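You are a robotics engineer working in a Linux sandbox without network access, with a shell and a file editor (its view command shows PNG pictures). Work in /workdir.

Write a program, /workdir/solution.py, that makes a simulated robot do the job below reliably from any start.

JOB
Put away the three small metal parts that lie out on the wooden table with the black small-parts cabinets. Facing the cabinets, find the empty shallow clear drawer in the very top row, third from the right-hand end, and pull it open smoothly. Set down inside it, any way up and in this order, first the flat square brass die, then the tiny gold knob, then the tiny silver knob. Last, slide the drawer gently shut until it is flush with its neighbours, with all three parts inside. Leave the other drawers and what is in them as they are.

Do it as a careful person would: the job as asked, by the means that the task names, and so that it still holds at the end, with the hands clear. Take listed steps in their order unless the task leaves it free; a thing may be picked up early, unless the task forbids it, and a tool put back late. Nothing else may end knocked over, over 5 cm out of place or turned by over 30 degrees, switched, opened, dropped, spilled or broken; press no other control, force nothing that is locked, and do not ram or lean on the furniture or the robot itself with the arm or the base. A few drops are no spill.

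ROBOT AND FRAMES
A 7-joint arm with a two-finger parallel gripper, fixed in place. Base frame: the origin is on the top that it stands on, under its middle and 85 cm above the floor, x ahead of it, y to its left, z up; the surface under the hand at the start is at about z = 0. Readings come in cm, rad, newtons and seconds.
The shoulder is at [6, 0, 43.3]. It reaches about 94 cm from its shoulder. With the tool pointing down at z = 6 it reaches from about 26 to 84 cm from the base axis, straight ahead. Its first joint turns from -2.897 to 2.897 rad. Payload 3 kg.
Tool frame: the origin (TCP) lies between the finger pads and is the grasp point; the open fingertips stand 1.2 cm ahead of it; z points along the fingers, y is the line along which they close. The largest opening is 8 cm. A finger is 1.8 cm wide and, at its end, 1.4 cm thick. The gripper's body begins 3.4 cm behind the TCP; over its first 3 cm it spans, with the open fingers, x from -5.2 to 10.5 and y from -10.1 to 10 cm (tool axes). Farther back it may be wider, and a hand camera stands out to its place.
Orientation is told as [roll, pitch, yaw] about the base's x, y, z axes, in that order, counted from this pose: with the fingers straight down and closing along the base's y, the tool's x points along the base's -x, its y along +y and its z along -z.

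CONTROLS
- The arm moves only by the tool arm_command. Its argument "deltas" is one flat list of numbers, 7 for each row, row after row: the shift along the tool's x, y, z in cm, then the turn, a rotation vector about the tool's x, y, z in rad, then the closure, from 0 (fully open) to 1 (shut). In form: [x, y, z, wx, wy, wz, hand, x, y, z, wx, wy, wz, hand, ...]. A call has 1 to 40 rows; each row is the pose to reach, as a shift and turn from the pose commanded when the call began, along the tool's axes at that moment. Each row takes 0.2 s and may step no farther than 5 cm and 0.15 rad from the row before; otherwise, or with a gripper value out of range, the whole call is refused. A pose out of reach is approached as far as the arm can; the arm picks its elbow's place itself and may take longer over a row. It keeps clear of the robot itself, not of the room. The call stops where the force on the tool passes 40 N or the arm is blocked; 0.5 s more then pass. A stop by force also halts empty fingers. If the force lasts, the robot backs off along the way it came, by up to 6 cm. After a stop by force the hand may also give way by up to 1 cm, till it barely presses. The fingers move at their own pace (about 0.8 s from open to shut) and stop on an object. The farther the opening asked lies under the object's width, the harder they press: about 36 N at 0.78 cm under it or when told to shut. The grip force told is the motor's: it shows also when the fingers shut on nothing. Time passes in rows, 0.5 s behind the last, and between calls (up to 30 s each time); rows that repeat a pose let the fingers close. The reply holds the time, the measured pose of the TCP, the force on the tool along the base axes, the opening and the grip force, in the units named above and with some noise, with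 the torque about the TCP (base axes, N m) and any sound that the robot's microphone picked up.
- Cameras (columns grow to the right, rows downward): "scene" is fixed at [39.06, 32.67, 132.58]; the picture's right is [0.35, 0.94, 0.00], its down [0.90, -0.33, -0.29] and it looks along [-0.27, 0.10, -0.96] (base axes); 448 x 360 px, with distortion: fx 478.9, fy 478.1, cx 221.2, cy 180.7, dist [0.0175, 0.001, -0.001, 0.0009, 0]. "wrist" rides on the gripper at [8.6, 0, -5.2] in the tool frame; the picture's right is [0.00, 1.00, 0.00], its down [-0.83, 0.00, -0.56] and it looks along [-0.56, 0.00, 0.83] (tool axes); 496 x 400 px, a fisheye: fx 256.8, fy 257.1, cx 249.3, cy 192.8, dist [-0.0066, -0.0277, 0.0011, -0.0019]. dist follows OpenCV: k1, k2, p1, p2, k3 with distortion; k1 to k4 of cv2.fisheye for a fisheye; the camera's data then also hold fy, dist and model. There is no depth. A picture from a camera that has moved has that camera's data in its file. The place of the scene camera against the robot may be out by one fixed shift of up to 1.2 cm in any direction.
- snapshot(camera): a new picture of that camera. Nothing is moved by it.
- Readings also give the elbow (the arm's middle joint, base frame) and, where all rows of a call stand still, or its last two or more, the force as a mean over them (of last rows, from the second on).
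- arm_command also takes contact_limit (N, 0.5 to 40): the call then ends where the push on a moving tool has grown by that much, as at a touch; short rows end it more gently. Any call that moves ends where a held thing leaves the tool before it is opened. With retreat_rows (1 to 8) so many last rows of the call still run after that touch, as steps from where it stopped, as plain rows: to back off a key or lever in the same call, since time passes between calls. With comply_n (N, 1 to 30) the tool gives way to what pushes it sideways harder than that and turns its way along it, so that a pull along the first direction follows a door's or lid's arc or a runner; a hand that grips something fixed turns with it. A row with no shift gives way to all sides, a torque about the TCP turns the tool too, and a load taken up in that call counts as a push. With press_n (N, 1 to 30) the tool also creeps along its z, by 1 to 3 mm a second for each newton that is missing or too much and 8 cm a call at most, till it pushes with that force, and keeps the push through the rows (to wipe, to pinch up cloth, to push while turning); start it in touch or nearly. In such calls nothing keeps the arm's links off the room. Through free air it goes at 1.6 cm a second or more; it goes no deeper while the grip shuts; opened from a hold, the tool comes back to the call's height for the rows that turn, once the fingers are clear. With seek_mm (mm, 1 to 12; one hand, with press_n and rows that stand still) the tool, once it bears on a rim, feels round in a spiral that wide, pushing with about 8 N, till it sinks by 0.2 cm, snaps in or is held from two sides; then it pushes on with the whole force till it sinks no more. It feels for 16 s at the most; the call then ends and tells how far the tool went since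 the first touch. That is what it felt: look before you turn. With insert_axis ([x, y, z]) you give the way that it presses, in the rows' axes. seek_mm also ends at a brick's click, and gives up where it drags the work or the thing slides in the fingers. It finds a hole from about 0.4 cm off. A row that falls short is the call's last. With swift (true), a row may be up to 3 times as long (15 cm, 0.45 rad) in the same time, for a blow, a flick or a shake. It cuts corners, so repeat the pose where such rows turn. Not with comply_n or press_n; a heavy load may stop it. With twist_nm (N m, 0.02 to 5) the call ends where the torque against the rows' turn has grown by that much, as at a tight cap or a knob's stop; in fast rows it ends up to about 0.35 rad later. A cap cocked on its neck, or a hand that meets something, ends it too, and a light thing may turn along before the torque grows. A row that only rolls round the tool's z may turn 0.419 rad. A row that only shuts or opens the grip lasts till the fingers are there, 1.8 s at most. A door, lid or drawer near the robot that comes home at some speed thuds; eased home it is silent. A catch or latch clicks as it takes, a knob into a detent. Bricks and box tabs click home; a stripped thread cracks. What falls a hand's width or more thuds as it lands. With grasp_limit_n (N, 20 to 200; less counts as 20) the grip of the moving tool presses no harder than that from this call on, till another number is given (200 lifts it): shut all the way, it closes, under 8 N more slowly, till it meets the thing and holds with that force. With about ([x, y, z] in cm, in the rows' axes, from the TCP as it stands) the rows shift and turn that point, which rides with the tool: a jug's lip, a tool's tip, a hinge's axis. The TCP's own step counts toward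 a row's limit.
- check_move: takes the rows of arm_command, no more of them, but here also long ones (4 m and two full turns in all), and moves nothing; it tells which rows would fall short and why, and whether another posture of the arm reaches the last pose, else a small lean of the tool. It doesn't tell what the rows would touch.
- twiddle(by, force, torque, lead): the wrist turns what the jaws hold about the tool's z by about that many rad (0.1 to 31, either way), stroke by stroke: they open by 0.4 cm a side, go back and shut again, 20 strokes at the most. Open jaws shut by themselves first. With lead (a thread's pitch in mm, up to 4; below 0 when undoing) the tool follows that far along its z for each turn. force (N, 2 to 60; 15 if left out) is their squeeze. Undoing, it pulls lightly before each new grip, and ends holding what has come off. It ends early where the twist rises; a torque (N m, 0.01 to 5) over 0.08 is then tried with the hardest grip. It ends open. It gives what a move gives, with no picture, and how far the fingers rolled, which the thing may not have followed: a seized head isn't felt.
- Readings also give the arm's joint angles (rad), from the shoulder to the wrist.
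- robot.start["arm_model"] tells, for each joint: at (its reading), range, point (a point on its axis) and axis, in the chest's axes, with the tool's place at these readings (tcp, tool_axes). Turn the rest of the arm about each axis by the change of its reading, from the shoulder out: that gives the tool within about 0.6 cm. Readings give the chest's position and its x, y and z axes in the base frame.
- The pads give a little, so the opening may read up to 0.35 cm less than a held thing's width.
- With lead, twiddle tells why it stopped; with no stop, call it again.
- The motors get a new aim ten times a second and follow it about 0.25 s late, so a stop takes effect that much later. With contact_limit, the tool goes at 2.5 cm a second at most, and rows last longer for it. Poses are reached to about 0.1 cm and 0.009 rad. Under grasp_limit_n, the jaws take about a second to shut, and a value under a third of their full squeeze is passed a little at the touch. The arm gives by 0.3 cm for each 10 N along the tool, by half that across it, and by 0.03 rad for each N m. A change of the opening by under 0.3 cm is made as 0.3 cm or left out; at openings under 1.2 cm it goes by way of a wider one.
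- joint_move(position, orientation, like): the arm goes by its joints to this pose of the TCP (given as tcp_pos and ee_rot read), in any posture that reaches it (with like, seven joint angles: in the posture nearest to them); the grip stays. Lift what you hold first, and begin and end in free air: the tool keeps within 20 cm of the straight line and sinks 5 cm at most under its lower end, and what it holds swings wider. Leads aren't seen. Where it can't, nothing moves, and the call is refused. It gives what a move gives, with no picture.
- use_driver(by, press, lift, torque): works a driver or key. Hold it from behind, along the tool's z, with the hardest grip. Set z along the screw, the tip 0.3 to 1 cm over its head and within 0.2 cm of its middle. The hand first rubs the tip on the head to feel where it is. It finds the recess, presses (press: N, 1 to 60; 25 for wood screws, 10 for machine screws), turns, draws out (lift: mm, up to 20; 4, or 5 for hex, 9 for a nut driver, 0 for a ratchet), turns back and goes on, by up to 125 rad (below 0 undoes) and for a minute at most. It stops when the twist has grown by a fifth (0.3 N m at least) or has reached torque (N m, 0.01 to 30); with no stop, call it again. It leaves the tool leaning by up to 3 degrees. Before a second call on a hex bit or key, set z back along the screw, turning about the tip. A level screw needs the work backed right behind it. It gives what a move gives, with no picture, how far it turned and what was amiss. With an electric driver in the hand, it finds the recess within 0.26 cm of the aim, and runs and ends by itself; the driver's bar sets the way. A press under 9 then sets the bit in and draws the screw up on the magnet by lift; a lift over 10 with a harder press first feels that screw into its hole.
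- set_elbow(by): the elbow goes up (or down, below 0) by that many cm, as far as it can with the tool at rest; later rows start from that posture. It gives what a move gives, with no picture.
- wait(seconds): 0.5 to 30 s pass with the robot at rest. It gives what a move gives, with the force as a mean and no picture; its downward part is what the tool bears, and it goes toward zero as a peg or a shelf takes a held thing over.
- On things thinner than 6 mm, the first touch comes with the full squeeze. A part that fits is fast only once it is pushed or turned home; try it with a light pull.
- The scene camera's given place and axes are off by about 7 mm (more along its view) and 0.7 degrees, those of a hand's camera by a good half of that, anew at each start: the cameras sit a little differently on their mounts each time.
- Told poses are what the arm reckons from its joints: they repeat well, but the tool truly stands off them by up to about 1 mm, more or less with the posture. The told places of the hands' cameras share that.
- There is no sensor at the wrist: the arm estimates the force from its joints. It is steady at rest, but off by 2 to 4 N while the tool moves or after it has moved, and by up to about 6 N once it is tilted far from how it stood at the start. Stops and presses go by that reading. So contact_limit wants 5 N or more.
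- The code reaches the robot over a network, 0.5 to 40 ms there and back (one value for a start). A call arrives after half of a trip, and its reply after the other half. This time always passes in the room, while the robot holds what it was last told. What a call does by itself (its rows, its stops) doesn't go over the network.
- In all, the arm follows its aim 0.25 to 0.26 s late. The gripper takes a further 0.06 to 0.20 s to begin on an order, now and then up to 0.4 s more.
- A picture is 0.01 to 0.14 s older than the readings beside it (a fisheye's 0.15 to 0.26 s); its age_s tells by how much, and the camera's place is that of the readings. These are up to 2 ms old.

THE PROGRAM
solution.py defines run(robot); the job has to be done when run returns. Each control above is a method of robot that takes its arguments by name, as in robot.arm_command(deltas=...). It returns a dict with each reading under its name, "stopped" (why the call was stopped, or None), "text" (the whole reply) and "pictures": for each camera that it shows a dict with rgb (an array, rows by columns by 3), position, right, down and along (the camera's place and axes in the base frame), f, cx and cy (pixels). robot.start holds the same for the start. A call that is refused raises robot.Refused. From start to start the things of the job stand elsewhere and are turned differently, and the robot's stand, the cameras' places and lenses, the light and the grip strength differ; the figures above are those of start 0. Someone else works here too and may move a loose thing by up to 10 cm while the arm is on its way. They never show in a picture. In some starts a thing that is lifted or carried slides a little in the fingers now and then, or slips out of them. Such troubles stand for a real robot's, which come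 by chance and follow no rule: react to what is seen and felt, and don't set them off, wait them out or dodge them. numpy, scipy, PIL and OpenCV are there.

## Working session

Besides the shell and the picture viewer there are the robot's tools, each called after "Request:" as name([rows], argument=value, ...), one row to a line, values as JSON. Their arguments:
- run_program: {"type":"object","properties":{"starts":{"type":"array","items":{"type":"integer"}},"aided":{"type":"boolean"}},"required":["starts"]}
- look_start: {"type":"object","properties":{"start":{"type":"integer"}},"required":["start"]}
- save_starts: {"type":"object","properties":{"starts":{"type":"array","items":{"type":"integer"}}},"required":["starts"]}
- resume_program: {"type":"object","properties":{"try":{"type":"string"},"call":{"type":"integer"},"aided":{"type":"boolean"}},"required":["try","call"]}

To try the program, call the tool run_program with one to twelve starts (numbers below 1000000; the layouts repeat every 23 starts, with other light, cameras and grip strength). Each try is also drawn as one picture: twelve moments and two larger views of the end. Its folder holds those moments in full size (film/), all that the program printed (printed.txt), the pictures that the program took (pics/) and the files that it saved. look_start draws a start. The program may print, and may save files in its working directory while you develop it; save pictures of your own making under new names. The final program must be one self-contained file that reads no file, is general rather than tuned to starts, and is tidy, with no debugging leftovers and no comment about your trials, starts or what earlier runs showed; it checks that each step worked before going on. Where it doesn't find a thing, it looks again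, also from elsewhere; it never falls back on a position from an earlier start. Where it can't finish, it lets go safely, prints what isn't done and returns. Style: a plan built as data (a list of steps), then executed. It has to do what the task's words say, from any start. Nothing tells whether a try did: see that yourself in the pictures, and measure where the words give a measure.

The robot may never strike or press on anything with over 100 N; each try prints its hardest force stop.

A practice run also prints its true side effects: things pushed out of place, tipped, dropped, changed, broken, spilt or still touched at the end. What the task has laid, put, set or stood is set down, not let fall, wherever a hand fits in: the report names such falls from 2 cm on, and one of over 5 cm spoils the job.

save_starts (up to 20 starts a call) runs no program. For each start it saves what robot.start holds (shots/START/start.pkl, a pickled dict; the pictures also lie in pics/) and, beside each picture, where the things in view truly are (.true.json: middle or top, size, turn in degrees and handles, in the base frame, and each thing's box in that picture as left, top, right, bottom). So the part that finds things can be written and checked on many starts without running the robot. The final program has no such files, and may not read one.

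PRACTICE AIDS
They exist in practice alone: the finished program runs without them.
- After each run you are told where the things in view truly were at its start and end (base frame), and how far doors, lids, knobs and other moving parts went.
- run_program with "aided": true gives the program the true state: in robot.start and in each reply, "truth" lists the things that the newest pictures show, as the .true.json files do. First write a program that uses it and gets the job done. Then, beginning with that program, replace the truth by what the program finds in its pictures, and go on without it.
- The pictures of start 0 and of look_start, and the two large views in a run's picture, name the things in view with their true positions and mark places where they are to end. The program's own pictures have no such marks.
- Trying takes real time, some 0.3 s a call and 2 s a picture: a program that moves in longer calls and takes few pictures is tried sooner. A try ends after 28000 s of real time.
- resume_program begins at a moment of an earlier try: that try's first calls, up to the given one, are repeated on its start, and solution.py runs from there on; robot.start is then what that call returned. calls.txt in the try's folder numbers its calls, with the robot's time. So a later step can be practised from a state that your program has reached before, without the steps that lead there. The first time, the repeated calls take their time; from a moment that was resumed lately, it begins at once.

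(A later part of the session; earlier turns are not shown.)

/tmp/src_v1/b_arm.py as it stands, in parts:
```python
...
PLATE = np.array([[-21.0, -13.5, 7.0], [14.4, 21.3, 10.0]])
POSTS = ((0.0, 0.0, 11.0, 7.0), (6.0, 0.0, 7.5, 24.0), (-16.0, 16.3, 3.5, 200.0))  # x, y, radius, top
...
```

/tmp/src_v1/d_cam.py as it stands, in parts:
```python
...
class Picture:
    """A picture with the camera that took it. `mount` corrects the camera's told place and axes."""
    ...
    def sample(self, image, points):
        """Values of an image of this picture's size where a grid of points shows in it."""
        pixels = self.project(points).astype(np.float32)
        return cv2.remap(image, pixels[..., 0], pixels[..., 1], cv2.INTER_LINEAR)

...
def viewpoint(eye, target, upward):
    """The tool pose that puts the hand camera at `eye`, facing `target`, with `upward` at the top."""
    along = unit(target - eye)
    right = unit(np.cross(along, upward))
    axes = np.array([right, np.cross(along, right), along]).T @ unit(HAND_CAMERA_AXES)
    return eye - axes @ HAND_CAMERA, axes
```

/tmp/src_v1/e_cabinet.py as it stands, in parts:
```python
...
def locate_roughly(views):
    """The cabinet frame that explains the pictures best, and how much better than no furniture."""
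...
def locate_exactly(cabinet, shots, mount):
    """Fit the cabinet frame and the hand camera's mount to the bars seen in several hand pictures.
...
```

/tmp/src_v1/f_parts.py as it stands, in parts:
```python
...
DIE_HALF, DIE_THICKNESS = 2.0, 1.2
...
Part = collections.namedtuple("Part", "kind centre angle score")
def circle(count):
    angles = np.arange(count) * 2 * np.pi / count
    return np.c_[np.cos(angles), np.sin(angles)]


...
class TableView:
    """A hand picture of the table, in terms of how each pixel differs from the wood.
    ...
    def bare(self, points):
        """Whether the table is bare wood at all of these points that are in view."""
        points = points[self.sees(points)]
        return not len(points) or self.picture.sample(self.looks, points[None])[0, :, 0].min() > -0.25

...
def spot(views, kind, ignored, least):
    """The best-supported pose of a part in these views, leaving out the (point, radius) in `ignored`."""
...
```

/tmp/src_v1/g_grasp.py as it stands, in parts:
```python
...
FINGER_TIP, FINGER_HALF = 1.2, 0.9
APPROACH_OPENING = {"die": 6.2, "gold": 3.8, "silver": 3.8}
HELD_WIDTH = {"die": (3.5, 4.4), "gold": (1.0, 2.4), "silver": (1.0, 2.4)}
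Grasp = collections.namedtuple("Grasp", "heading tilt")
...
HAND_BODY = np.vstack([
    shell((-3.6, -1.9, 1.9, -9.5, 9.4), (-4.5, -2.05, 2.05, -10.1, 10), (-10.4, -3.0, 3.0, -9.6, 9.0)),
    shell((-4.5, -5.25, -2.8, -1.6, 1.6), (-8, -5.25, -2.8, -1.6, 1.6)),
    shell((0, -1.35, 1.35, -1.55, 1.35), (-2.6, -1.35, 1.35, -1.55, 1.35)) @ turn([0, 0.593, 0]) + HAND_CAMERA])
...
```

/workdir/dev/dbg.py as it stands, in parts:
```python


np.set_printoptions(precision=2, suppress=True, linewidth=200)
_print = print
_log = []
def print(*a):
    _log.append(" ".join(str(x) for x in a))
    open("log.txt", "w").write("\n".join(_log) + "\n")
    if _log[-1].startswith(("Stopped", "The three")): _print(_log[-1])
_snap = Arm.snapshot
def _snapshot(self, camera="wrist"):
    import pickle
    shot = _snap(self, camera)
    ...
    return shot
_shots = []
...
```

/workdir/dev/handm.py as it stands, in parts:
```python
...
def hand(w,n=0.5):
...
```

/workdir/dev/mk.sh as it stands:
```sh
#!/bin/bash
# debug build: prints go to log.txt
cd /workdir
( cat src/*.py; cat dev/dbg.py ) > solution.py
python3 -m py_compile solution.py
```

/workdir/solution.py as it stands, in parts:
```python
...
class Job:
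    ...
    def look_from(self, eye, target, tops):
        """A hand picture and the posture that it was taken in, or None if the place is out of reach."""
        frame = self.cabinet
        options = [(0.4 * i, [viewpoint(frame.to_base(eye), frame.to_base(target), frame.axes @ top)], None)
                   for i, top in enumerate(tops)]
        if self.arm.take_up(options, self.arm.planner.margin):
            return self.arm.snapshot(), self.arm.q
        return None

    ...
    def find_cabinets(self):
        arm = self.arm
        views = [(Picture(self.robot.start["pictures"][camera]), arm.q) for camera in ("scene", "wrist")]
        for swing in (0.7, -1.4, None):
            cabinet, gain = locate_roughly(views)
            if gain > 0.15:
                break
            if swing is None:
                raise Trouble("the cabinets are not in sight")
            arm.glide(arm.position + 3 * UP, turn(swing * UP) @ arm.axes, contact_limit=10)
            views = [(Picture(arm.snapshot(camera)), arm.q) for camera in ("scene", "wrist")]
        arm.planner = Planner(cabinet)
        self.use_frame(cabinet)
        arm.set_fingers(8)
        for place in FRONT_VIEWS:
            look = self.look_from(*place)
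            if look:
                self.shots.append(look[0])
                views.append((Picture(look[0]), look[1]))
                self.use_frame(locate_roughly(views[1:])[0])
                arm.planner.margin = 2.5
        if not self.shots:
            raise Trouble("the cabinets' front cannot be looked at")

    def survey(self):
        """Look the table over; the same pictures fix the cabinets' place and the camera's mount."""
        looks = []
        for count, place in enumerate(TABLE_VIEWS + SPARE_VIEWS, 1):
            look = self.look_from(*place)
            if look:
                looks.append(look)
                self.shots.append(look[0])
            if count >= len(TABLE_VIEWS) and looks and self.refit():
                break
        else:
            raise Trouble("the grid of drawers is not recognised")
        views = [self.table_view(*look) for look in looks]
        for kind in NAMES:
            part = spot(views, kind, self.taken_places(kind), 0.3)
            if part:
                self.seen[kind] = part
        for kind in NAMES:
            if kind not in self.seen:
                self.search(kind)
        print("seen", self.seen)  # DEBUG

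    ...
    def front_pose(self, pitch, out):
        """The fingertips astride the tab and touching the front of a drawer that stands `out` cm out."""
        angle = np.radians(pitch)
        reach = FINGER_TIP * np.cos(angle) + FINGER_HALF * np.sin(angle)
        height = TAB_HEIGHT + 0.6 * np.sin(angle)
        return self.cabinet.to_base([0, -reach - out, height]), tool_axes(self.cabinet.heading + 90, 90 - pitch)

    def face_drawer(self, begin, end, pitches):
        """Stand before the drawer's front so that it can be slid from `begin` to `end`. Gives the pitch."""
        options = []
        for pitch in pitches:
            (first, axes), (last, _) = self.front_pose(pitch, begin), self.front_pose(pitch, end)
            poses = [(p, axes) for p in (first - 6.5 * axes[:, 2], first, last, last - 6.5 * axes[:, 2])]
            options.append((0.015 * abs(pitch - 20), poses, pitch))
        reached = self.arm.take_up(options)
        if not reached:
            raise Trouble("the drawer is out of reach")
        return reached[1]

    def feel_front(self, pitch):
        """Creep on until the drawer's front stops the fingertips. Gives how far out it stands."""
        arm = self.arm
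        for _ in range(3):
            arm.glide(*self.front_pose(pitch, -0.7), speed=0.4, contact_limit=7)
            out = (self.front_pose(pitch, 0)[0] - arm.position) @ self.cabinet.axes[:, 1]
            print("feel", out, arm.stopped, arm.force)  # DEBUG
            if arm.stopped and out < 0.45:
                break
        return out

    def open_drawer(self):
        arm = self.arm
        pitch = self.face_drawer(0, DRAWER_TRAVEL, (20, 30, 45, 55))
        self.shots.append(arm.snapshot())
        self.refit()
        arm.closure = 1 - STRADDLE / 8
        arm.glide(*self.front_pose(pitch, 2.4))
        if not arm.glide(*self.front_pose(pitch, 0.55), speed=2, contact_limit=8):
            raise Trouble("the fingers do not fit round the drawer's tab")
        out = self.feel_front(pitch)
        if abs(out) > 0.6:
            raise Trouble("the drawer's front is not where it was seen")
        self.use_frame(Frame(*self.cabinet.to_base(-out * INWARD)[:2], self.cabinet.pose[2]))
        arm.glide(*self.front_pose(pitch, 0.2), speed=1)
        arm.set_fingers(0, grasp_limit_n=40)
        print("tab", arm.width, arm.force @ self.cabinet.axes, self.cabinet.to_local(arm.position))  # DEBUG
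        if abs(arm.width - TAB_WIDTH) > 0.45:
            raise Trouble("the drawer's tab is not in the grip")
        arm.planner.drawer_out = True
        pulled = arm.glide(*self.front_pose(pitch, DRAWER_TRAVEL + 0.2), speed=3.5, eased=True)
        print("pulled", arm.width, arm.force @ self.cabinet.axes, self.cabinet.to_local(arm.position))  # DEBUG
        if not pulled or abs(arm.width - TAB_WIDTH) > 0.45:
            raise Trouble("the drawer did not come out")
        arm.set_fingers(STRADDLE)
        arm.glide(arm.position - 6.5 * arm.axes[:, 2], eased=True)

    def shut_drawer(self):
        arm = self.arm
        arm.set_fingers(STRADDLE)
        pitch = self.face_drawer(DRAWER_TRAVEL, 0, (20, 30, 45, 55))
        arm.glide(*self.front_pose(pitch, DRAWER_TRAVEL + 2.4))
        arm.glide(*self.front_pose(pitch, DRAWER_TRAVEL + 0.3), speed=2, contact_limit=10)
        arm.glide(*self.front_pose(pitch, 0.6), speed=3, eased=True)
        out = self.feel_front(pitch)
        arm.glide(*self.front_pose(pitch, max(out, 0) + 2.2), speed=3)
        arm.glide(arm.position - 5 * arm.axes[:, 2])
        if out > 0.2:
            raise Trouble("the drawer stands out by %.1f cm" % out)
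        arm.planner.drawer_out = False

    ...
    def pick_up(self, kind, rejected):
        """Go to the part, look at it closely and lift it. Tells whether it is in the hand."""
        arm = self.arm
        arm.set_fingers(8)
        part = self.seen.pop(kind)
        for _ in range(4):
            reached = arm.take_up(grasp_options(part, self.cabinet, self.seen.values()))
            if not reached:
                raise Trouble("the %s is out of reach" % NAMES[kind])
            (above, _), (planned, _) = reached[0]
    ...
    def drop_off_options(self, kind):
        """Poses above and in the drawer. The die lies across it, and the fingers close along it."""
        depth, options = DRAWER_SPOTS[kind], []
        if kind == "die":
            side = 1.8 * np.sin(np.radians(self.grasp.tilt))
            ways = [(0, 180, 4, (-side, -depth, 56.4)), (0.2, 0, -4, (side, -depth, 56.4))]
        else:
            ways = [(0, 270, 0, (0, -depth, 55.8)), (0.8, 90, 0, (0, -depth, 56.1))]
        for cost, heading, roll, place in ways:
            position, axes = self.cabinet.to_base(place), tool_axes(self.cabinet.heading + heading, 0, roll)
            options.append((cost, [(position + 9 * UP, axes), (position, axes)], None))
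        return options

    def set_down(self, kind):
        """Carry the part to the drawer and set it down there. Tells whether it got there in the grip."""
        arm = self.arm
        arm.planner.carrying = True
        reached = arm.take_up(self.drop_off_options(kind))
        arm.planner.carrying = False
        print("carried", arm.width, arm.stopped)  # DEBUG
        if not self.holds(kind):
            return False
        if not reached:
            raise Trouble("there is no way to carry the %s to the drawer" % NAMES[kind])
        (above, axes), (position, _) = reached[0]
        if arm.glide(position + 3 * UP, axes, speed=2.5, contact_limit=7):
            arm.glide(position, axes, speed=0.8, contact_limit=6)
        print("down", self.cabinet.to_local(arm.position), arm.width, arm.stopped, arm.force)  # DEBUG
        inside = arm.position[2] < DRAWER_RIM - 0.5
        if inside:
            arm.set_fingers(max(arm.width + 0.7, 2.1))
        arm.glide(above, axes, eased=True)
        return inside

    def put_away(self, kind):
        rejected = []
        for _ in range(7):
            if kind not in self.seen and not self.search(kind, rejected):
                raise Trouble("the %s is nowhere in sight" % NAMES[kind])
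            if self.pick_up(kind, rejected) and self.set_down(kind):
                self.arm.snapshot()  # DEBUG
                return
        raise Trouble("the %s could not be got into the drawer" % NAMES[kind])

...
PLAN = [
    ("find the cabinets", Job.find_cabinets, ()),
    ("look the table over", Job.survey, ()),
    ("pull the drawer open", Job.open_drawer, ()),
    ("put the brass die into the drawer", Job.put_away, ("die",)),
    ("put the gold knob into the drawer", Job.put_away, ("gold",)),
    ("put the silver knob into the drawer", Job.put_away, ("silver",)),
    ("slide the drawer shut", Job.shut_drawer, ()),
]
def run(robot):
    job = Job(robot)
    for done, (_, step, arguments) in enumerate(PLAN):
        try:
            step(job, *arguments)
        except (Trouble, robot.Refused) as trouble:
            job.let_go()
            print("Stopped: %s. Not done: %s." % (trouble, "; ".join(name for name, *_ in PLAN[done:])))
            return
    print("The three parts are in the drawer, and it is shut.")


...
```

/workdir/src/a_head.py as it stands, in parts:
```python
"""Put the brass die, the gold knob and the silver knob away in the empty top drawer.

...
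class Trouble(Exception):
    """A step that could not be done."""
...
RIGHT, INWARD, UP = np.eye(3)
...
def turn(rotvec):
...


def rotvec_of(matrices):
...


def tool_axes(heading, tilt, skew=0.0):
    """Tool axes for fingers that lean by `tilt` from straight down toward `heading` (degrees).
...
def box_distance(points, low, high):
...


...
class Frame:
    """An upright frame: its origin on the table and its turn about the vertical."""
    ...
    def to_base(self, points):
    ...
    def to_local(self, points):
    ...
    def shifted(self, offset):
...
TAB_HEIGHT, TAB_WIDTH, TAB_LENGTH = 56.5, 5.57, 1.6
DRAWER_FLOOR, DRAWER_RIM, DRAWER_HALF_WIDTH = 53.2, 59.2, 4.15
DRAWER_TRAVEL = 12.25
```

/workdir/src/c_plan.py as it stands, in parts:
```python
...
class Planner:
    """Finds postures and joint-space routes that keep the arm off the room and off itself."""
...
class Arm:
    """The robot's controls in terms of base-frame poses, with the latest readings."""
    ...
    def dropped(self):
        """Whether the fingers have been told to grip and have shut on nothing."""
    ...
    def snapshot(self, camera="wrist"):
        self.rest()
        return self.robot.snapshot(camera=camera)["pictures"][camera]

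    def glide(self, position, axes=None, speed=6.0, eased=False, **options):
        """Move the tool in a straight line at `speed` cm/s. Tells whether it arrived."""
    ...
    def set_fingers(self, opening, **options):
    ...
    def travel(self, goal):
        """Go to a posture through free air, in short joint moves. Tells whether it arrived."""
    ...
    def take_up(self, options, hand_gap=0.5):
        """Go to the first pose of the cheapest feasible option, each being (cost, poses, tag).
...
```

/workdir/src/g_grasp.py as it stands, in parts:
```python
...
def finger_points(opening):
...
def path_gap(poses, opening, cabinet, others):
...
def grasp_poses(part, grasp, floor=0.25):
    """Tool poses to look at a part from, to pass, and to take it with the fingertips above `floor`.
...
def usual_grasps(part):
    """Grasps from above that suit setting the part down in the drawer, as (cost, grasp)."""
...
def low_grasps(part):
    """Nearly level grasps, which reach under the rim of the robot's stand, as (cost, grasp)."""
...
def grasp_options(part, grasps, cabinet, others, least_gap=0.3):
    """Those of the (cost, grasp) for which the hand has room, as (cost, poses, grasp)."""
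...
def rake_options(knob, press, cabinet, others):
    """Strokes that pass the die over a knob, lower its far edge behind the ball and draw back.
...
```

```bash
cd /workdir; cat > src/h_job.py <<'E'


# ---------------------------------------------------------------- the job

# Places of the hand camera in the cabinet frame: eye, target, and what may be at the picture's top.
FRONT_VIEWS = [((14, -22, 55), (5, 0, 42), (UP, UP - RIGHT)),
               ((14, -24, 40), (4, 0, 34), (-RIGHT, RIGHT, UP - RIGHT))]
TABLE_VIEWS = [((12, -17, 38), (9, -7, 8), (-RIGHT, -RIGHT - INWARD, INWARD)),
               ((8, -27, 36), (6, -25, 0), (-INWARD, -INWARD - RIGHT, RIGHT - INWARD)),
               ((20, -32, 30), (11, -30, 0), (-RIGHT, -RIGHT - INWARD, INWARD - RIGHT))]
SPARE_VIEWS = [((14, -38, 34), (14, -32, 0), (INWARD, RIGHT, INWARD - RIGHT)),
               ((-6, -30, 30), (-14, -28, 0), (-RIGHT, INWARD, -INWARD)),
               ((-16, -16, 34), (-24, -12, 0), (-RIGHT, -INWARD, INWARD))]
STRADDLE = 6.8              # opening of the fingers round the drawer's tab
DRAWER_SPOTS = {"die": 5.3, "gold": 10.6, "silver": 8.5}
NAMES = {"die": "brass die", "gold": "gold knob", "silver": "silver knob"}

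# A part in the hand: how it was taken, the TCP's height then, and its middle in the tool's axes.
Hold = collections.namedtuple("Hold", "part grasp height offset")


class Job:
    def __init__(self, robot):
        self.robot = robot
        self.arm = Arm(robot)
        self.cabinet = None
        self.mount = np.zeros(6)
        self.shots = []         # hand pictures that show the drawers' fronts
        self.overviews = []     # views of the whole table
        self.seen = {}          # the parts on the table, as they were last seen
        self.clues = {}         # where to look first for a part that is not in `seen`
        self.stowed = []
        self.held = None
        self.inspection = None  # the posture for looking into the drawer
        self.contents = None    # how the drawer's floor last looked from there

    # ----- looking

    def use_frame(self, cabinet):
        self.cabinet = self.arm.planner.cabinet = cabinet

    def look_from(self, eye, target, tops):
        """A hand picture and the posture that it was taken in, or None if the place is out of reach."""
        frame = self.cabinet
        options = [(0.4 * i, [viewpoint(frame.to_base(eye), frame.to_base(target), frame.axes @ top)], None)
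                   for i, top in enumerate(tops)]
        if self.arm.take_up(options, self.arm.planner.margin):
            return self.arm.snapshot(), self.arm.q
        return None

    def table_view(self, shot, q):
        return TableView(Picture(shot, self.mount), q, self.cabinet)

    def refit(self):
        cabinet, mount, agreeing = locate_exactly(self.cabinet, self.shots, self.mount)
        print("refit", cabinet.pose, mount, agreeing)  # DEBUG
        if agreeing >= 40:
            self.use_frame(cabinet)
            self.mount = mount
        return agreeing >= 40

    def find_cabinets(self):
        arm = self.arm
        views = [(Picture(self.robot.start["pictures"][camera]), arm.q) for camera in ("scene", "wrist")]
        for swing in (0.7, -1.4, None):
            cabinet, gain = locate_roughly(views)
            if gain > 0.15:
                break
            if swing is None:
                raise Trouble("the cabinets are not in sight")
            arm.glide(arm.position + 3 * UP, turn(swing * UP) @ arm.axes, contact_limit=10)
            views = [(Picture(arm.snapshot(camera)), arm.q) for camera in ("scene", "wrist")]
        arm.planner = Planner(cabinet, self.seen)
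        self.use_frame(cabinet)
        arm.set_fingers(8)
        for place in FRONT_VIEWS:
            look = self.look_from(*place)
            if look:
                self.shots.append(look[0])
                views.append((Picture(look[0]), look[1]))
                self.use_frame(locate_roughly(views[1:])[0])
                arm.planner.margin = 2.5
        if not self.shots:
            raise Trouble("the cabinets' front cannot be looked at")

    def survey(self):
        """Look the table over; the same pictures fix the cabinets' place and the camera's mount."""
        looks = []
        for count, place in enumerate(TABLE_VIEWS + SPARE_VIEWS, 1):
            look = self.look_from(*place)
            if look:
                looks.append(look)
                self.shots.append(look[0])
            if count >= len(TABLE_VIEWS) and looks and self.refit():
                break
        else:
            raise Trouble("the grid of drawers is not recognised")
        self.overviews = [self.table_view(*look) for look in looks]
        for kind in NAMES:
            self.record(spot(self.overviews, kind, self.taken_places(kind), 0.3))
        print("seen", self.seen)  # DEBUG

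    def record(self, part):
        if part:
            self.seen[part.kind] = part
        return part

    def taken_places(self, kind):
        """Places where another part lies that could be mistaken for this one."""
        return [(part.centre, 3.3 if other == "die" else 1.4) for other, part in self.seen.items()
                if other not in (kind, "silver")]

    def locate(self, kind):
        """A part's pose on the table. One that has not been seen is sought from one place after another."""
        if kind in self.seen:
            return self.seen[kind]
        base, along = self.cabinet.to_local(np.zeros(3)), self.cabinet.axes[0]
        under_stand = [(base + eye, base + target, (-RIGHT, RIGHT, -INWARD))
                       for eye, target in (((40, 2, 19), (15, 0, 0)), ((34, 16, 15), (8, 12, 0)))]
        places = TABLE_VIEWS[1:] + under_stand + SPARE_VIEWS + TABLE_VIEWS[:1]
        if kind in self.clues:
            clue = self.clues.pop(kind) * (1, 1, 0)
            hidden = box_distance(clue[:2], *PLATE[:, :2]) < 4
            clue = self.cabinet.to_local(clue)
            eye = clue + 15 * (along + UP) if hidden else np.minimum(clue + 28 * UP, (99, -14, 99))
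            places.insert(0, (eye, clue, (-along, -INWARD, INWARD)))
        self.arm.set_fingers(8)
        views = []
        for place in places:
            look = self.look_from(*place)
            if look:
                views.append(self.table_view(*look))
                if self.record(spot(views[-1:], kind, self.taken_places(kind), 0.35)):
                    print("found", len(views), self.seen[kind])  # DEBUG
                    return self.seen[kind]
        if not views or not self.record(spot(views, kind, self.taken_places(kind), 0.15)):
            raise Trouble("the %s is nowhere in sight" % NAMES[kind])
        print("found faintly", self.seen[kind])  # DEBUG
        return self.seen[kind]

    def look_again(self, kind):
        self.clues[kind] = self.seen.pop(kind).centre
        return self.locate(kind)

    def drawer_gained(self):
        """Look into the drawer, and tell whether it shows something that it did not show last time."""
        arm, before = self.arm, self.contents
        arm.set_fingers(max(arm.width, 4))
        if self.inspection is None or not arm.travel(self.inspection):
            ways = [((0, -4.9, 63.5), tool_axes(270, 0)), ((0, -4.9, 66), tool_axes(270, 15)),
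                    ((4, -6, 64), tool_axes(180, 15))]
            if not arm.take_up([(2 * i, self.cabinet.poses([way]), None) for i, way in enumerate(ways)]):
                raise Trouble("the drawer cannot be looked into")
            self.inspection = arm.q
        self.contents = drawer_floor(Picture(arm.snapshot(), self.mount), self.cabinet)
        print("changed", before is not None and changed_area(before, self.contents))  # DEBUG
        return before is not None and changed_area(before, self.contents) > 0.3

    # ----- the drawer

    def front_pose(self, pitch, out):
        """The fingertips astride the tab and touching the front of a drawer that stands `out` cm out."""
        angle = np.radians(pitch)
        reach = FINGER_TIP * np.cos(angle) + FINGER_HALF * np.sin(angle)
        height = TAB_HEIGHT + 0.6 * np.sin(angle)
        return self.cabinet.poses([((0, -reach - out, height), tool_axes(90, 90 - pitch))])[0]

    def face_drawer(self, begin, end):
        """Stand before the drawer's front so that it can be slid from `begin` to `end`. Gives the pitch."""
        options = []
        for pitch in (20, 30, 45, 55):
            (first, axes), (last, _) = self.front_pose(pitch, begin), self.front_pose(pitch, end)
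            poses = [(p, axes) for p in (first - 6.5 * axes[:, 2], first, last, last - 6.5 * axes[:, 2])]
            options.append((0.015 * abs(pitch - 20), poses, pitch))
        reached = self.arm.take_up(options)
        if not reached:
            raise Trouble("the drawer is out of reach")
        return reached[1]

    def feel_front(self, pitch):
        """Creep on until the drawer's front stops the fingertips. Gives how far out it stands."""
        arm = self.arm
        for _ in range(3):
            arm.glide(*self.front_pose(pitch, -0.7), speed=0.4, contact_limit=7)
            out = (self.front_pose(pitch, 0)[0] - arm.position) @ self.cabinet.axes[:, 1]
            print("feel", out, arm.stopped, arm.force)  # DEBUG
            if arm.stopped and out < 0.45:
                break
        return out

    def open_drawer(self):
        arm = self.arm
        if arm.planner.drawer_out:
            self.shut_drawer()
        arm.set_fingers(8)
        pitch = self.face_drawer(0, DRAWER_TRAVEL)
        self.shots.append(arm.snapshot())
        self.refit()
        arm.closure = 1 - STRADDLE / 8
        arm.glide(*self.front_pose(pitch, 2.4))
        if not arm.glide(*self.front_pose(pitch, 0.55), speed=2, contact_limit=8):
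            raise Trouble("the fingers do not fit round the drawer's tab")
        out = self.feel_front(pitch)
        if abs(out) > 0.6:
            raise Trouble("the drawer's front is not where it was seen")
        self.use_frame(self.cabinet.shifted(-out * INWARD))
        arm.glide(*self.front_pose(pitch, 0.2), speed=1)
        before = arm.position
        arm.set_fingers(0, grasp_limit_n=40)
        print("tab", arm.width, arm.force @ self.cabinet.axes, self.cabinet.to_local(arm.position))  # DEBUG
        if abs(arm.width - TAB_WIDTH) > 0.45:
            raise Trouble("the drawer's tab is not in the grip")
        # The grip has drawn the hand to the tab's true middle; the aim follows, so as not to pull askew.
        sideways = self.cabinet.axes[:, 0]
        arm.glide(arm.position + (arm.position - before) @ sideways * sideways)
        self.use_frame(self.cabinet.shifted(self.cabinet.to_local(arm.position) * RIGHT))
        arm.planner.drawer_out = True
        pulled = arm.glide(*self.front_pose(pitch, DRAWER_TRAVEL + 0.2), speed=3.5, eased=True)
        print("pulled", arm.width, arm.force @ self.cabinet.axes, self.cabinet.to_local(arm.position))  # DEBUG
        if not pulled or abs(arm.width - TAB_WIDTH) > 0.45:
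            raise Trouble("the drawer did not come out")
        arm.set_fingers(STRADDLE)
        arm.glide(arm.position - 6.5 * arm.axes[:, 2], eased=True)
        self.drawer_gained()

    def shut_drawer(self):
        arm = self.arm
        arm.set_fingers(STRADDLE)
        pitch = self.face_drawer(DRAWER_TRAVEL, 0)
        arm.glide(*self.front_pose(pitch, DRAWER_TRAVEL + 2.4))
        arm.glide(*self.front_pose(pitch, DRAWER_TRAVEL + 0.3), speed=2, contact_limit=10)
        if not arm.glide(*self.front_pose(pitch, 0.9), speed=3, eased=True) and arm.stopped:
            raise Trouble("the drawer is stuck")
        out = self.feel_front(pitch)
        arm.glide(*self.front_pose(pitch, max(out, 0) + 2.2), speed=3)
        arm.glide(arm.position - 7 * arm.axes[:, 2])
        if out > 0.2:
            raise Trouble("the drawer stands out by %.1f cm" % out)
        arm.planner.drawer_out = False

    # ----- taking parts up and setting them down

    def options_for(self, part, grasps, least_gap=0.3):
        others = [other for other in self.seen.values() if other.kind != part.kind]
        return grasp_options(part, grasps, self.cabinet, others, least_gap)

    def pick_up(self, kind, grasps_for):
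        """Go to the part, look at it closely and lift it. Tells whether it is in the hand."""
        arm = self.arm
        arm.set_fingers(8)
        for _ in range(4):
            expected = self.seen[kind]
            reached = arm.take_up(self.options_for(expected, grasps_for(expected)))
            if not reached:
                return False
            view = self.table_view(arm.snapshot(), arm.q)
            self.clues[kind] = self.seen.pop(kind).centre
            part, grasp = self.record(spot([view], kind, self.taken_places(kind), 0.3)), reached[1]
            print("close", grasp, part)  # DEBUG
            if part is None:
                return False
            if (part.angle is None) != (expected.angle is None):
                continue
            twist = 0 if part.angle is None else (part.angle - expected.angle + 45) % 90 - 45
            if grasp.heading not in RIM_HEADINGS:
                grasp = grasp._replace(heading=grasp.heading + twist)
            if (np.linalg.norm(part.centre - expected.centre) < 1.3 and abs(twist) < 12
                    and self.options_for(part, [(0, grasp)], 0.24)):
                break
        else:
            return False
        sweep = part.centre * (1, 1, 0) + np.outer([-3.5, -2.9, 2.9, 3.5], tool_axes(grasp.heading, 0)[:, 1])
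        look, passing, (position, axes) = grasp_poses(part, grasp, 0.25 if view.bare(sweep) else 0.45)
        self.clues[kind] = self.seen.pop(kind).centre
        arm.closure = 1 - APPROACH_OPENING[kind] / 8
        arm.glide(*passing, eased=True)
        if arm.glide(position, axes, speed=2, contact_limit=8):
            arm.set_fingers(0, grasp_limit_n=200)
        print("grip", arm.width, arm.stopped, arm.position, position)  # DEBUG
        low, high = HELD_WIDTH[kind]
        if low < arm.width < high and arm.closure == 1:
            self.held = Hold(part, grasp, arm.position[2], (part.centre - arm.position) @ arm.axes)
        else:
            arm.set_fingers(APPROACH_OPENING[kind])
        arm.glide(*passing, speed=4, eased=True)
        arm.glide(*look, eased=True)
        print("lift", arm.width, arm.stopped)  # DEBUG
        return self.holding()

    def holding(self):
        """Whether the part that was taken is still in the hand."""
        if self.held and self.arm.dropped():
            print("dropped at", self.arm.position)  # DEBUG
            self.clues[self.held.part.kind] = self.arm.position
            self.held = None
        return self.held is not None

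    def release(self, opening):
        self.arm.set_fingers(opening)
        self.held = None

    def lower_to_table(self, tilt, skew, height, after=()):
        """Bring the held part down on a free place of the table, with the TCP at about `height`.

        `after` are poses to go on with, about the part's place. Gives the frame of that place, or None.
        """
        arm, axes = self.arm, tool_axes(0, tilt, skew)
        position = -axes @ self.held.offset * (1, 1, 0) + height * UP
        moves = [(position + 6 * UP, axes), (position, axes), *after]
        places = self.cabinet.to_base(list(itertools.product(range(-40, 24, 4), range(-30, -15, 4), [0])))
        places = [place for place in places if 30 < np.linalg.norm(place) < 60
                  and all(np.linalg.norm(place - part.centre) > 9 for part in self.seen.values())
                  and all(view.bare(place + np.c_[4 * circle(8), np.zeros(8)]) for view in self.overviews)]
        places.sort(key=lambda place: np.linalg.norm(place - arm.position))
        options = []
        for (rank, place), heading in itertools.product(enumerate(places[:12:2]), np.arange(8) * np.pi / 4):
            frame = Frame(*place[:2], heading)
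            if path_gap(frame.poses(moves), 5, self.cabinet, self.seen.values()) > 1:
                twist = np.linalg.norm(rotvec_of(arm.axes.T @ frame.axes @ axes))
                options.append((0.4 * rank + 0.5 * twist, frame.poses(moves), frame))
        reached = arm.take_up(options)
        if not self.holding():
            return None
        if not reached:
            raise Trouble("there is no free place on the table for the %s" % NAMES[self.held.part.kind])
        poses, frame = reached
        if arm.glide(poses[1][0] + 1.5 * UP, poses[1][1], contact_limit=6):
            arm.glide(*poses[1], speed=0.8, contact_limit=5)
        print("lowered", arm.position, poses[1][0], arm.stopped)  # DEBUG
        self.clues[self.held.part.kind] = frame.origin
        return frame if self.holding() else None

    def put_on_table(self):
        """Set the held part down in the open, with the hand as it was when it took the part."""
        arm, held = self.arm, self.held
        if self.lower_to_table(held.grasp.tilt, held.grasp.skew, held.height):
            self.release(APPROACH_OPENING[held.part.kind])
        arm.glide(arm.position + 6 * UP, eased=True)

    # ----- parts under the robot's stand

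    def make_rake(self):
        """Take the die so that it sticks out past the fingertips, by way of standing it on its edge."""
        arm = self.arm
        self.locate("die")
        if not self.pick_up("die", low_grasps):
            return False
        held, axes = self.held, tool_axes(0, RAKE_LEAN)
        tilt, regrip = held.grasp.tilt - 90, (2 * DIE_HALF + 0.3) * UP
        height = DIE_HALF + 0.05 - (tool_axes(0, tilt) @ held.offset)[2]
        frame = self.lower_to_table(tilt, 0, height, [(regrip, axes), (regrip + 6 * UP, axes)])
        if frame:
            self.release(4.8)
            arm.glide(*frame.poses([(regrip, axes)])[0], eased=True)
            arm.set_fingers(0)
            if arm.width > HELD_WIDTH["die"][0]:
                self.held = Hold(held.part, Grasp(0, 60), 3.3, (DIE_HALF * UP - regrip) @ axes)
        arm.glide(arm.position + 6 * UP, eased=True)
        return self.holding()

    def rake_out(self, kind, press):
        arm, knob = self.arm, self.seen[kind]
        if not self.make_rake():
            return
        others = [part for part in self.seen.values() if part is not knob]
        reached = arm.take_up(rake_options(knob, press, self.cabinet, others))
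        print("rake", reached and reached[0][3])  # DEBUG
        if reached and self.holding():
            for pose, speed in zip(reached[0][1:], (6, 2, 0.6, 2.5, 4, 6)):
                arm.glide(*pose, speed=speed)
                print("  at", arm.position, pose[0], arm.force)  # DEBUG
        if self.holding():
            self.put_on_table()

    def bring_out(self, kind):
        """See to it that a part can be gripped from above; one under the stand's rim is moved into the open."""
        part = self.locate(kind)
        for attempt in range(8):
            if self.options_for(part, usual_grasps(part)):
                return
            if attempt == 0:
                pass
            elif attempt in (1, 2, 5) and self.options_for(part, low_grasps(part)):
                if self.pick_up(kind, low_grasps):
                    self.put_on_table()
            elif kind != "die" and not self.stowed and rake_options(part, 0, self.cabinet, []):
                self.rake_out(kind, 0.05 * attempt)
            part = self.look_again(kind) if kind in self.seen else self.locate(kind)
        raise Trouble("the %s lies out of the hand's reach" % NAMES[kind])

    # ----- into the drawer

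    def drop_off_options(self):
        """Poses above and in the drawer. The die lies across it, and the fingers close along it."""
        kind, lean = self.held.part.kind, np.sin(np.radians(self.held.grasp.tilt))
        depth = DRAWER_SPOTS[kind]
        if kind == "die":
            ways = [(0, (-1.8 * lean, -depth, 56.4), tool_axes(180, 0, -4)),
                    (0.2, (1.8 * lean, -depth, 56.4), tool_axes(0, 0, 4))]
        else:
            ways = [(0, (0, -depth - 0.7 * lean, 55.8), tool_axes(270, 0)),
                    (0.8, (0, -depth + 0.7 * lean, 56.1), tool_axes(90, 0))]
        return [(cost, self.cabinet.poses([(place + 9 * UP, axes), (place, axes)]), None)
                for cost, place, axes in ways]

    def put_in_drawer(self):
        """Carry the held part to the drawer. Tells whether it was let go inside it."""
        arm = self.arm
        reached = arm.take_up(self.drop_off_options())
        print("carried", arm.width, arm.stopped)  # DEBUG
        if not self.holding():
            return False
        if not reached:
            raise Trouble("there is no way to carry the %s to the drawer" % NAMES[self.held.part.kind])
        (above, axes), (position, _) = reached[0]
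        if arm.glide(position + 3 * UP, axes, speed=2.5, contact_limit=7):
            arm.glide(position, axes, speed=0.8, contact_limit=6)
        print("down", self.cabinet.to_local(arm.position), arm.width, arm.stopped, arm.force)  # DEBUG
        inside = self.holding() and arm.position[2] < DRAWER_RIM - 0.5
        if inside:
            self.release(max(arm.width + 0.7, 2.1))
        arm.glide(above, axes, eased=True)
        if self.holding():
            self.put_on_table()
        return inside

    def put_away(self, kind):
        for _ in range(6):
            self.bring_out(kind)
            if self.pick_up(kind, usual_grasps):
                self.put_in_drawer()
                if self.drawer_gained():
                    self.stowed.append(kind)
                    return
        raise Trouble("the %s could not be got into the drawer" % NAMES[kind])

    def let_go(self):
        """Leave the hand empty and clear of whatever it was at."""
        arm = self.arm
        try:
            if self.holding():
                self.put_on_table()
            elif arm.planner:
                arm.set_fingers(min(arm.width + 1.2, 8))
                arm.glide(arm.position - 6 * arm.axes[:, 2], contact_limit=10)
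        except (Trouble, self.robot.Refused) as trouble:
            print("The hand could not be freed: %s." % trouble)


Step = collections.namedtuple("Step", "name action arguments tries")

PLAN = [
    Step("find the cabinets", Job.find_cabinets, (), 1),
    Step("look the table over", Job.survey, (), 2),
    Step("make sure that the gold knob is within reach", Job.bring_out, ("gold",), 2),
    Step("make sure that the silver knob is within reach", Job.bring_out, ("silver",), 2),
    Step("pull the drawer open", Job.open_drawer, (), 3),
    Step("put the brass die into the drawer", Job.put_away, ("die",), 2),
    Step("put the gold knob into the drawer", Job.put_away, ("gold",), 2),
    Step("put the silver knob into the drawer", Job.put_away, ("silver",), 2),
    Step("slide the drawer shut", Job.shut_drawer, (), 3),
]


def run(robot):
    job = Job(robot)
    for done, step in enumerate(PLAN):
        for _ in range(step.tries):
            try:
                step.action(job, *step.arguments)
                break
            except (Trouble, robot.Refused) as trouble:
                print("Could not %s: %s." % (step.name, trouble))
                job.let_go()
        else:
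            print("Not done: %s." % "; ".join(left.name for left in PLAN[done:]))
            return
    print("The three parts are in the drawer, and it is shut.")
E
cat >> src/f_parts.py <<'E'


def drawer_floor(picture, cabinet):
    """The floor of the open drawer as an image with pixels of 1 mm."""
    grid = np.stack(np.meshgrid(np.arange(-4, 4, 0.1), np.arange(-DRAWER_TRAVEL, -0.5, 0.1), [DRAWER_FLOOR + 0.9]), -1)
    rgb = cv2.GaussianBlur(picture.rgb.astype(np.float32), (0, 0), 1.0)
    return picture.sample(rgb, cabinet.to_base(grid[:, :, 0]))


def changed_area(before, after):
    """The area (cm2) of the largest patch in which two images of the drawer's floor clearly differ."""
    after = after * np.median((before + 10) / (after + 10), (0, 1)).astype(np.float32)
    near = np.ones((3, 3), np.uint8)
    excess = np.maximum(after - cv2.dilate(before, near), cv2.erode(before, near) - after).max(2)
    changed = ndimage.binary_opening(excess > 0.12 * np.median(before) + 2, iterations=1)
    labels, _ = ndimage.label(ndimage.binary_dilation(changed, iterations=3))
    return 0.01 * np.bincount(labels[changed], minlength=1).max()
E
sed -i 's/startswith(("Stopped", "The three"))/startswith(("Could not", "Not done", "The "))/' dev/dbg.py
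dev/mk.sh; cat > /tmp/t1.py <<'E'
import sys,time; sys.path.insert(0,'/workdir/dev')
from lib import *
F=Frame(30.2,32.15,0)
for c in [(11.1,10.7),(11.1,-8.1),(16.1,4.2),(11.2,-7.9),(9.1,11.6),(8.4,10.0),(13,0),(13,10),(16,10),(19,0)]:
  for z,ang in ((1.45,None),(0.75,30)):
    p=Part('gold',np.array([*c,z]),ang,1); t=time.time()
    u=grasp_options(p,usual_grasps(p),F,[]); t1=time.time()-t
    l=sorted(grasp_options(p,low_grasps(p),F,[]),key=lambda o:o[0]); r=sorted(rake_options(p,0.05,F,[]),key=lambda o:o[0])
    print(c,z,'usual',len(u),'low',len(l),l and (round(l[0][0],2),tuple(l[0][2]),l[0][1][-1][0],(p.centre-l[0][1][-1][0])@l[0][1][-1][1]),'rake',r and (r[0][1][3][0],round(np.degrees(np.arccos(-r[0][1][3][1][2,2])),1)),round(t1,2),round(time.time()-t,2))
E
python3 /tmp/t1.py
```

```text
(11.1, 10.7) 1.45 usual 0 low 0 [] rake (array([13.4 , 10.7 ,  4.48]), np.float64(72.2)) 0.02 0.25
(11.1, 10.7) 0.75 usual 0 low 0 [] rake (array([13.4 , 10.7 ,  4.48]), np.float64(63.9)) 0.01 0.19
(11.1, -8.1) 1.45 usual 0 low 0 [] rake (array([ 11.1 , -10.85,   4.48]), np.float64(75.8)) 0.02 0.2
(11.1, -8.1) 0.75 usual 0 low 0 [] rake (array([ 11.1 , -11.15,   4.48]), np.float64(69.9)) 0.01 0.11
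(16.1, 4.2) 1.45 usual 0 low 17 (np.float64(0.54), (180, 54, 18, 0.5), array([16.48,  4.35,  2.23]), array([-0.41,  0.09,  0.78])) rake (array([18.4 ,  4.2 ,  4.48]), np.float64(72.2)) 0.02 0.29
(16.1, 4.2) 0.75 usual 0 low 2 (np.float64(1.9), (180, 54, 10, 0.5), array([16.5 ,  4.29,  2.  ]), array([-0.78,  0.1 ,  1.06])) rake (array([18.4 ,  4.2 ,  4.48]), np.float64(63.9)) 0.01 0.2
(11.2, -7.9) 1.45 usual 0 low 0 [] rake (array([ 11.2 , -10.8 ,   4.48]), np.float64(76.8)) 0.03 0.18
(11.2, -7.9) 0.75 usual 0 low 0 [] rake (array([ 11.2 , -11.1 ,   4.48]), np.float64(71.0)) 0.01 0.09
(9.1, 11.6) 1.45 usual 0 low 0 [] rake (array([11.8 , 11.6 ,  4.48]), np.float64(75.4)) 0.02 0.2
(9.1, 11.6) 0.75 usual 0 low 0 [] rake (array([12.1 , 11.6 ,  4.48]), np.float64(69.6)) 0.01 0.12
(8.4, 10.0) 1.45 usual 0 low 0 [] rake [] 0.02 0.1
(8.4, 10.0) 0.75 usual 0 low 0 [] rake [] 0.01 0.04
(13, 0) 1.45 usual 0 low 0 [] rake (array([16.1 , -0.  ,  4.48]), np.float64(78.1)) 0.02 0.15
(13, 0) 0.75 usual 0 low 0 [] rake (array([16.2 , -0.  ,  4.48]), np.float64(71.0)) 0.01 0.09
(13, 10) 1.45 usual 0 low 25 (np.float64(0.56), (180, 54, 18, 0.5), array([13.38, 10.15,  2.23]), array([-0.41,  0.09,  0.78])) rake (array([15.3 , 10.  ,  4.48]), np.float64(72.2)) 0.02 0.31
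(13, 10) 0.75 usual 0 low 5 (np.float64(1.36), (180, 54, 0, 0.5), array([13.4 , 10.  ,  1.75]), array([-0.57, -0.  ,  0.92])) rake (array([15.3 , 10.  ,  4.48]), np.float64(63.9)) 0.01 0.21
(16, 10) 1.45 usual 3 low 41 (0.0, (180, 50, 0, 0.7), array([16.54, 10.  ,  1.9 ]), array([-0. , -0. ,  0.7])) rake (array([18.3 , 10.  ,  4.48]), np.float64(72.2)) 0.03 0.36
(16, 10) 0.75 usual 0 low 6 (np.float64(0.67), (180, 54, 0, 0.5), array([16.4 , 10.  ,  1.75]), array([-0.57, -0.  ,  0.92])) rake (array([18.3 , 10.  ,  4.48]), np.float64(63.9)) 0.01 0.21
(19, 0) 1.45 usual 3 low 41 (0.0, (180, 50, 0, 0.5), array([19.38, -0.  ,  1.77]), array([ 0. , -0. ,  0.5])) rake (array([21.3 , -0.  ,  4.48]), np.float64(72.2)) 0.03 0.35
(19, 0) 0.75 usual 1 low 6 (np.float64(0.64), (180, 50, 0, 0.5), array([19.38, -0.  ,  1.71]), array([-0.49, -0.  ,  0.91])) rake (array([21.3 , -0.  ,  4.48]), np.float64(63.9)) 0.01 0.21
```

```bash
cd /workdir; cat > /tmp/t2.py <<'E'
import sys,time; sys.path.insert(0,'/workdir/dev')
from lib import *
F=Frame(30.2,32.15,0)
def gaps(pose,op):
    P=np.vstack([HAND_BODY,finger_points(op)])@pose[1].T+pose[0]
    return np.array([box_distance(P,*PLATE).min(), -F.to_local(P)[:,1].max()]+[np.maximum(np.hypot(P[:,0]-x,P[:,1]-y)-r-1.1*(top>10),P[:,2]-top).min() for x,y,r,top in POSTS[:2]])
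for c in [(11.1,10.7),(11.1,-8.1)]:
    p=Part('gold',np.array([*c,1.45]),None,1)
    for t in (52,54,56,58):
      for s in ((0,10) if c[1]>0 else (-10,-14,-18)):
        for re in (0.7,0.9):
            ps=grasp_poses(p,Grasp(180,t,s,re)); print(c,t,s,re,ps[-1][0],(p.centre-ps[-1][0])@ps[-1][1],gaps(ps[-1],3.8))
for x,z,t in ((11.65,4.48,79),(11.85,4.9,80),(11.75,4.48,79),(11.55,4.48,79.5),(11.6,4.6,80),(11.8,5,80),(11.1,4.2,80),(11.7,4.2,76),(11.9,4.6,76)):
    print(x,z,t,gaps((np.array([x,10,z]),tool_axes(180,t)),4))
E
python3 /tmp/t2.py
```

```text
(11.1, 10.7) 52 0 0.7 [11.65 10.7   1.88] [ 0.  -0.   0.7] [ 0.23 11.45  1.62 -1.18]
(11.1, 10.7) 52 0 0.9 [11.81 10.7   2.  ] [-0.  -0.   0.9] [ 0.29 11.45  1.75 -1.03]
(11.1, 10.7) 52 10 0.7 [11.64 10.82  2.03] [-0.12  0.02  0.79] [ 0.07 10.66  1.96  0.16]
(11.1, 10.7) 52 10 0.9 [11.8  10.86  2.03] [-0.03  0.    0.92] [ 0.17 10.62  2.11  0.28]
(11.1, 10.7) 54 0 0.7 [11.67 10.7   1.86] [ 0.  -0.   0.7] [ 0.46 11.45  1.63 -1.04]
(11.1, 10.7) 54 0 0.9 [11.83 10.7   1.98] [ 0.  -0.   0.9] [ 0.45 11.45  1.76 -0.88]
(11.1, 10.7) 54 10 0.7 [11.66 10.82  2.  ] [-0.12  0.01  0.78] [ 0.28 10.66  1.98  0.18]
(11.1, 10.7) 54 10 0.9 [11.82 10.86  2.  ] [-0.02  0.    0.92] [ 0.37 10.62  2.13  0.29]
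(11.1, 10.7) 56 0 0.7 [11.68 10.7   1.99] [-0.12 -0.    0.78] [ 0.54 11.45  1.65 -0.9 ]
(11.1, 10.7) 56 0 0.9 [11.85 10.7   1.99] [-0.03 -0.    0.92] [ 0.62 11.45  1.78 -0.74]
(11.1, 10.7) 56 10 0.7 [11.67 10.82  2.18] [-0.29  0.03  0.89] [ 0.33 10.66  2.    0.19]
(11.1, 10.7) 56 10 0.9 [11.83 10.86  2.18] [-0.19  0.02  1.03] [ 0.42 10.62  2.16  0.31]
(11.1, 10.7) 58 0 0.7 [11.69 10.7   2.22] [-0.34 -0.    0.91] [ 0.52 11.45  1.66 -0.77]
(11.1, 10.7) 58 0 0.9 [11.86 10.7   2.22] [-0.25 -0.    1.05] [ 0.64 11.45  1.8  -0.6 ]
(11.1, 10.7) 58 10 0.7 [11.68 10.82  2.4 ] [-0.5   0.05  1.01] [ 0.32 10.66  2.03  0.21]
(11.1, 10.7) 58 10 0.9 [11.85 10.86  2.4 ] [-0.41  0.04  1.15] [ 0.41 10.62  2.18  0.33]
(11.1, -8.1) 52 -10 0.7 [11.64 -8.22  2.03] [-0.12 -0.02  0.79] [ 0.09 31.3   0.66 -1.91]
(11.1, -8.1) 52 -10 0.9 [11.8  -8.26  2.03] [-0.03 -0.    0.92] [ 0.19 31.34  0.81 -1.78]
(11.1, -8.1) 52 -14 0.7 [11.64 -8.27  2.15] [-0.22 -0.04  0.87] [ 0.01 31.81  0.82 -1.78]
(11.1, -8.1) 52 -14 0.9 [11.79 -8.32  2.15] [-0.13 -0.02  1.  ] [ 0.09 31.85  0.98 -1.64]
(11.1, -8.1) 52 -18 0.7 [11.62 -8.32  2.27] [-0.32 -0.08  0.94] [-0.08 32.35  1.   -1.63]
(11.1, -8.1) 52 -18 0.9 [11.77 -8.38  2.27] [-0.23 -0.06  1.07] [ 0.02 32.41  1.16 -1.48]
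(11.1, -8.1) 54 -10 0.7 [11.66 -8.22  2.  ] [-0.12 -0.01  0.78] [ 0.3  31.3   0.68 -1.89]
(11.1, -8.1) 54 -10 0.9 [11.82 -8.26  2.  ] [-0.02 -0.    0.92] [ 0.39 31.34  0.84 -1.76]
(11.1, -8.1) 54 -14 0.7 [11.65 -8.27  2.12] [-0.22 -0.04  0.85] [ 0.2  31.81  0.85 -1.76]
(11.1, -8.1) 54 -14 0.9 [11.81 -8.32  2.12] [-0.12 -0.02  0.99] [ 0.29 31.85  1.02 -1.61]
(11.1, -8.1) 54 -18 0.7 [11.64 -8.32  2.23] [-0.31 -0.07  0.92] [ 0.1  32.35  1.03 -1.61]
(11.1, -8.1) 54 -18 0.9 [11.79 -8.38  2.23] [-0.22 -0.05  1.05] [ 0.19 32.41  1.2  -1.45]
(11.1, -8.1) 56 -10 0.7 [11.67 -8.22  2.18] [-0.29 -0.03  0.89] [ 0.35 31.3   0.71 -1.87]
(11.1, -8.1) 56 -10 0.9 [11.83 -8.26  2.18] [-0.19 -0.02  1.03] [ 0.44 31.34  0.87 -1.73]
(11.1, -8.1) 56 -14 0.7 [11.66 -8.27  2.28] [-0.37 -0.06  0.94] [ 0.26 31.81  0.88 -1.73]
(11.1, -8.1) 56 -14 0.9 [11.82 -8.32  2.28] [-0.28 -0.05  1.08] [ 0.35 31.85  1.05 -1.59]
(11.1, -8.1) 56 -18 0.7 [11.65 -8.32  2.39] [-0.47 -0.1   1.  ] [ 0.16 32.35  1.06 -1.58]
(11.1, -8.1) 56 -18 0.9 [11.81 -8.38  2.39] [-0.38 -0.08  1.14] [ 0.25 32.41  1.23 -1.43]
(11.1, -8.1) 58 -10 0.7 [11.68 -8.22  2.4 ] [-0.5  -0.05  1.01] [ 0.34 31.3   0.73 -1.85]
(11.1, -8.1) 58 -10 0.9 [11.85 -8.26  2.4 ] [-0.41 -0.04  1.15] [ 0.43 31.34  0.9  -1.71]
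(11.1, -8.1) 58 -14 0.7 [11.68 -8.27  2.49] [-0.58 -0.09  1.05] [ 0.26 31.81  0.91 -1.71]
(11.1, -8.1) 58 -14 0.9 [11.84 -8.32  2.49] [-0.49 -0.07  1.2 ] [ 0.35 31.85  1.08 -1.56]
(11.1, -8.1) 58 -18 0.7 [11.66 -8.32  2.6 ] [-0.67 -0.13  1.1 ] [ 0.15 32.35  1.1  -1.56]
(11.1, -8.1) 58 -18 0.9 [11.83 -8.38  2.6 ] [-0.59 -0.11  1.25] [ 0.24 32.41  1.27 -1.4 ]
11.65 4.48 79 [ 0.42 12.15  1.29 -0.64]
11.85 4.9 80 [ 0.58 12.15  1.47 -0.52]
11.75 4.48 79 [ 0.52 12.15  1.37 -0.58]
11.55 4.48 79.5 [ 0.34 12.15  1.21 -0.69]
11.6 4.6 80 [ 0.42 12.15  1.26 -0.66]
11.8 5 80 [ 0.47 12.15  1.42 -0.55]
11.1 4.2 80 [ 0.3  12.15  0.84 -0.92]
11.7 4.2 76 [ 0.34 12.15  1.3  -0.63]
11.9 4.6 76 [ 0.53 12.15  1.47 -0.52]
```

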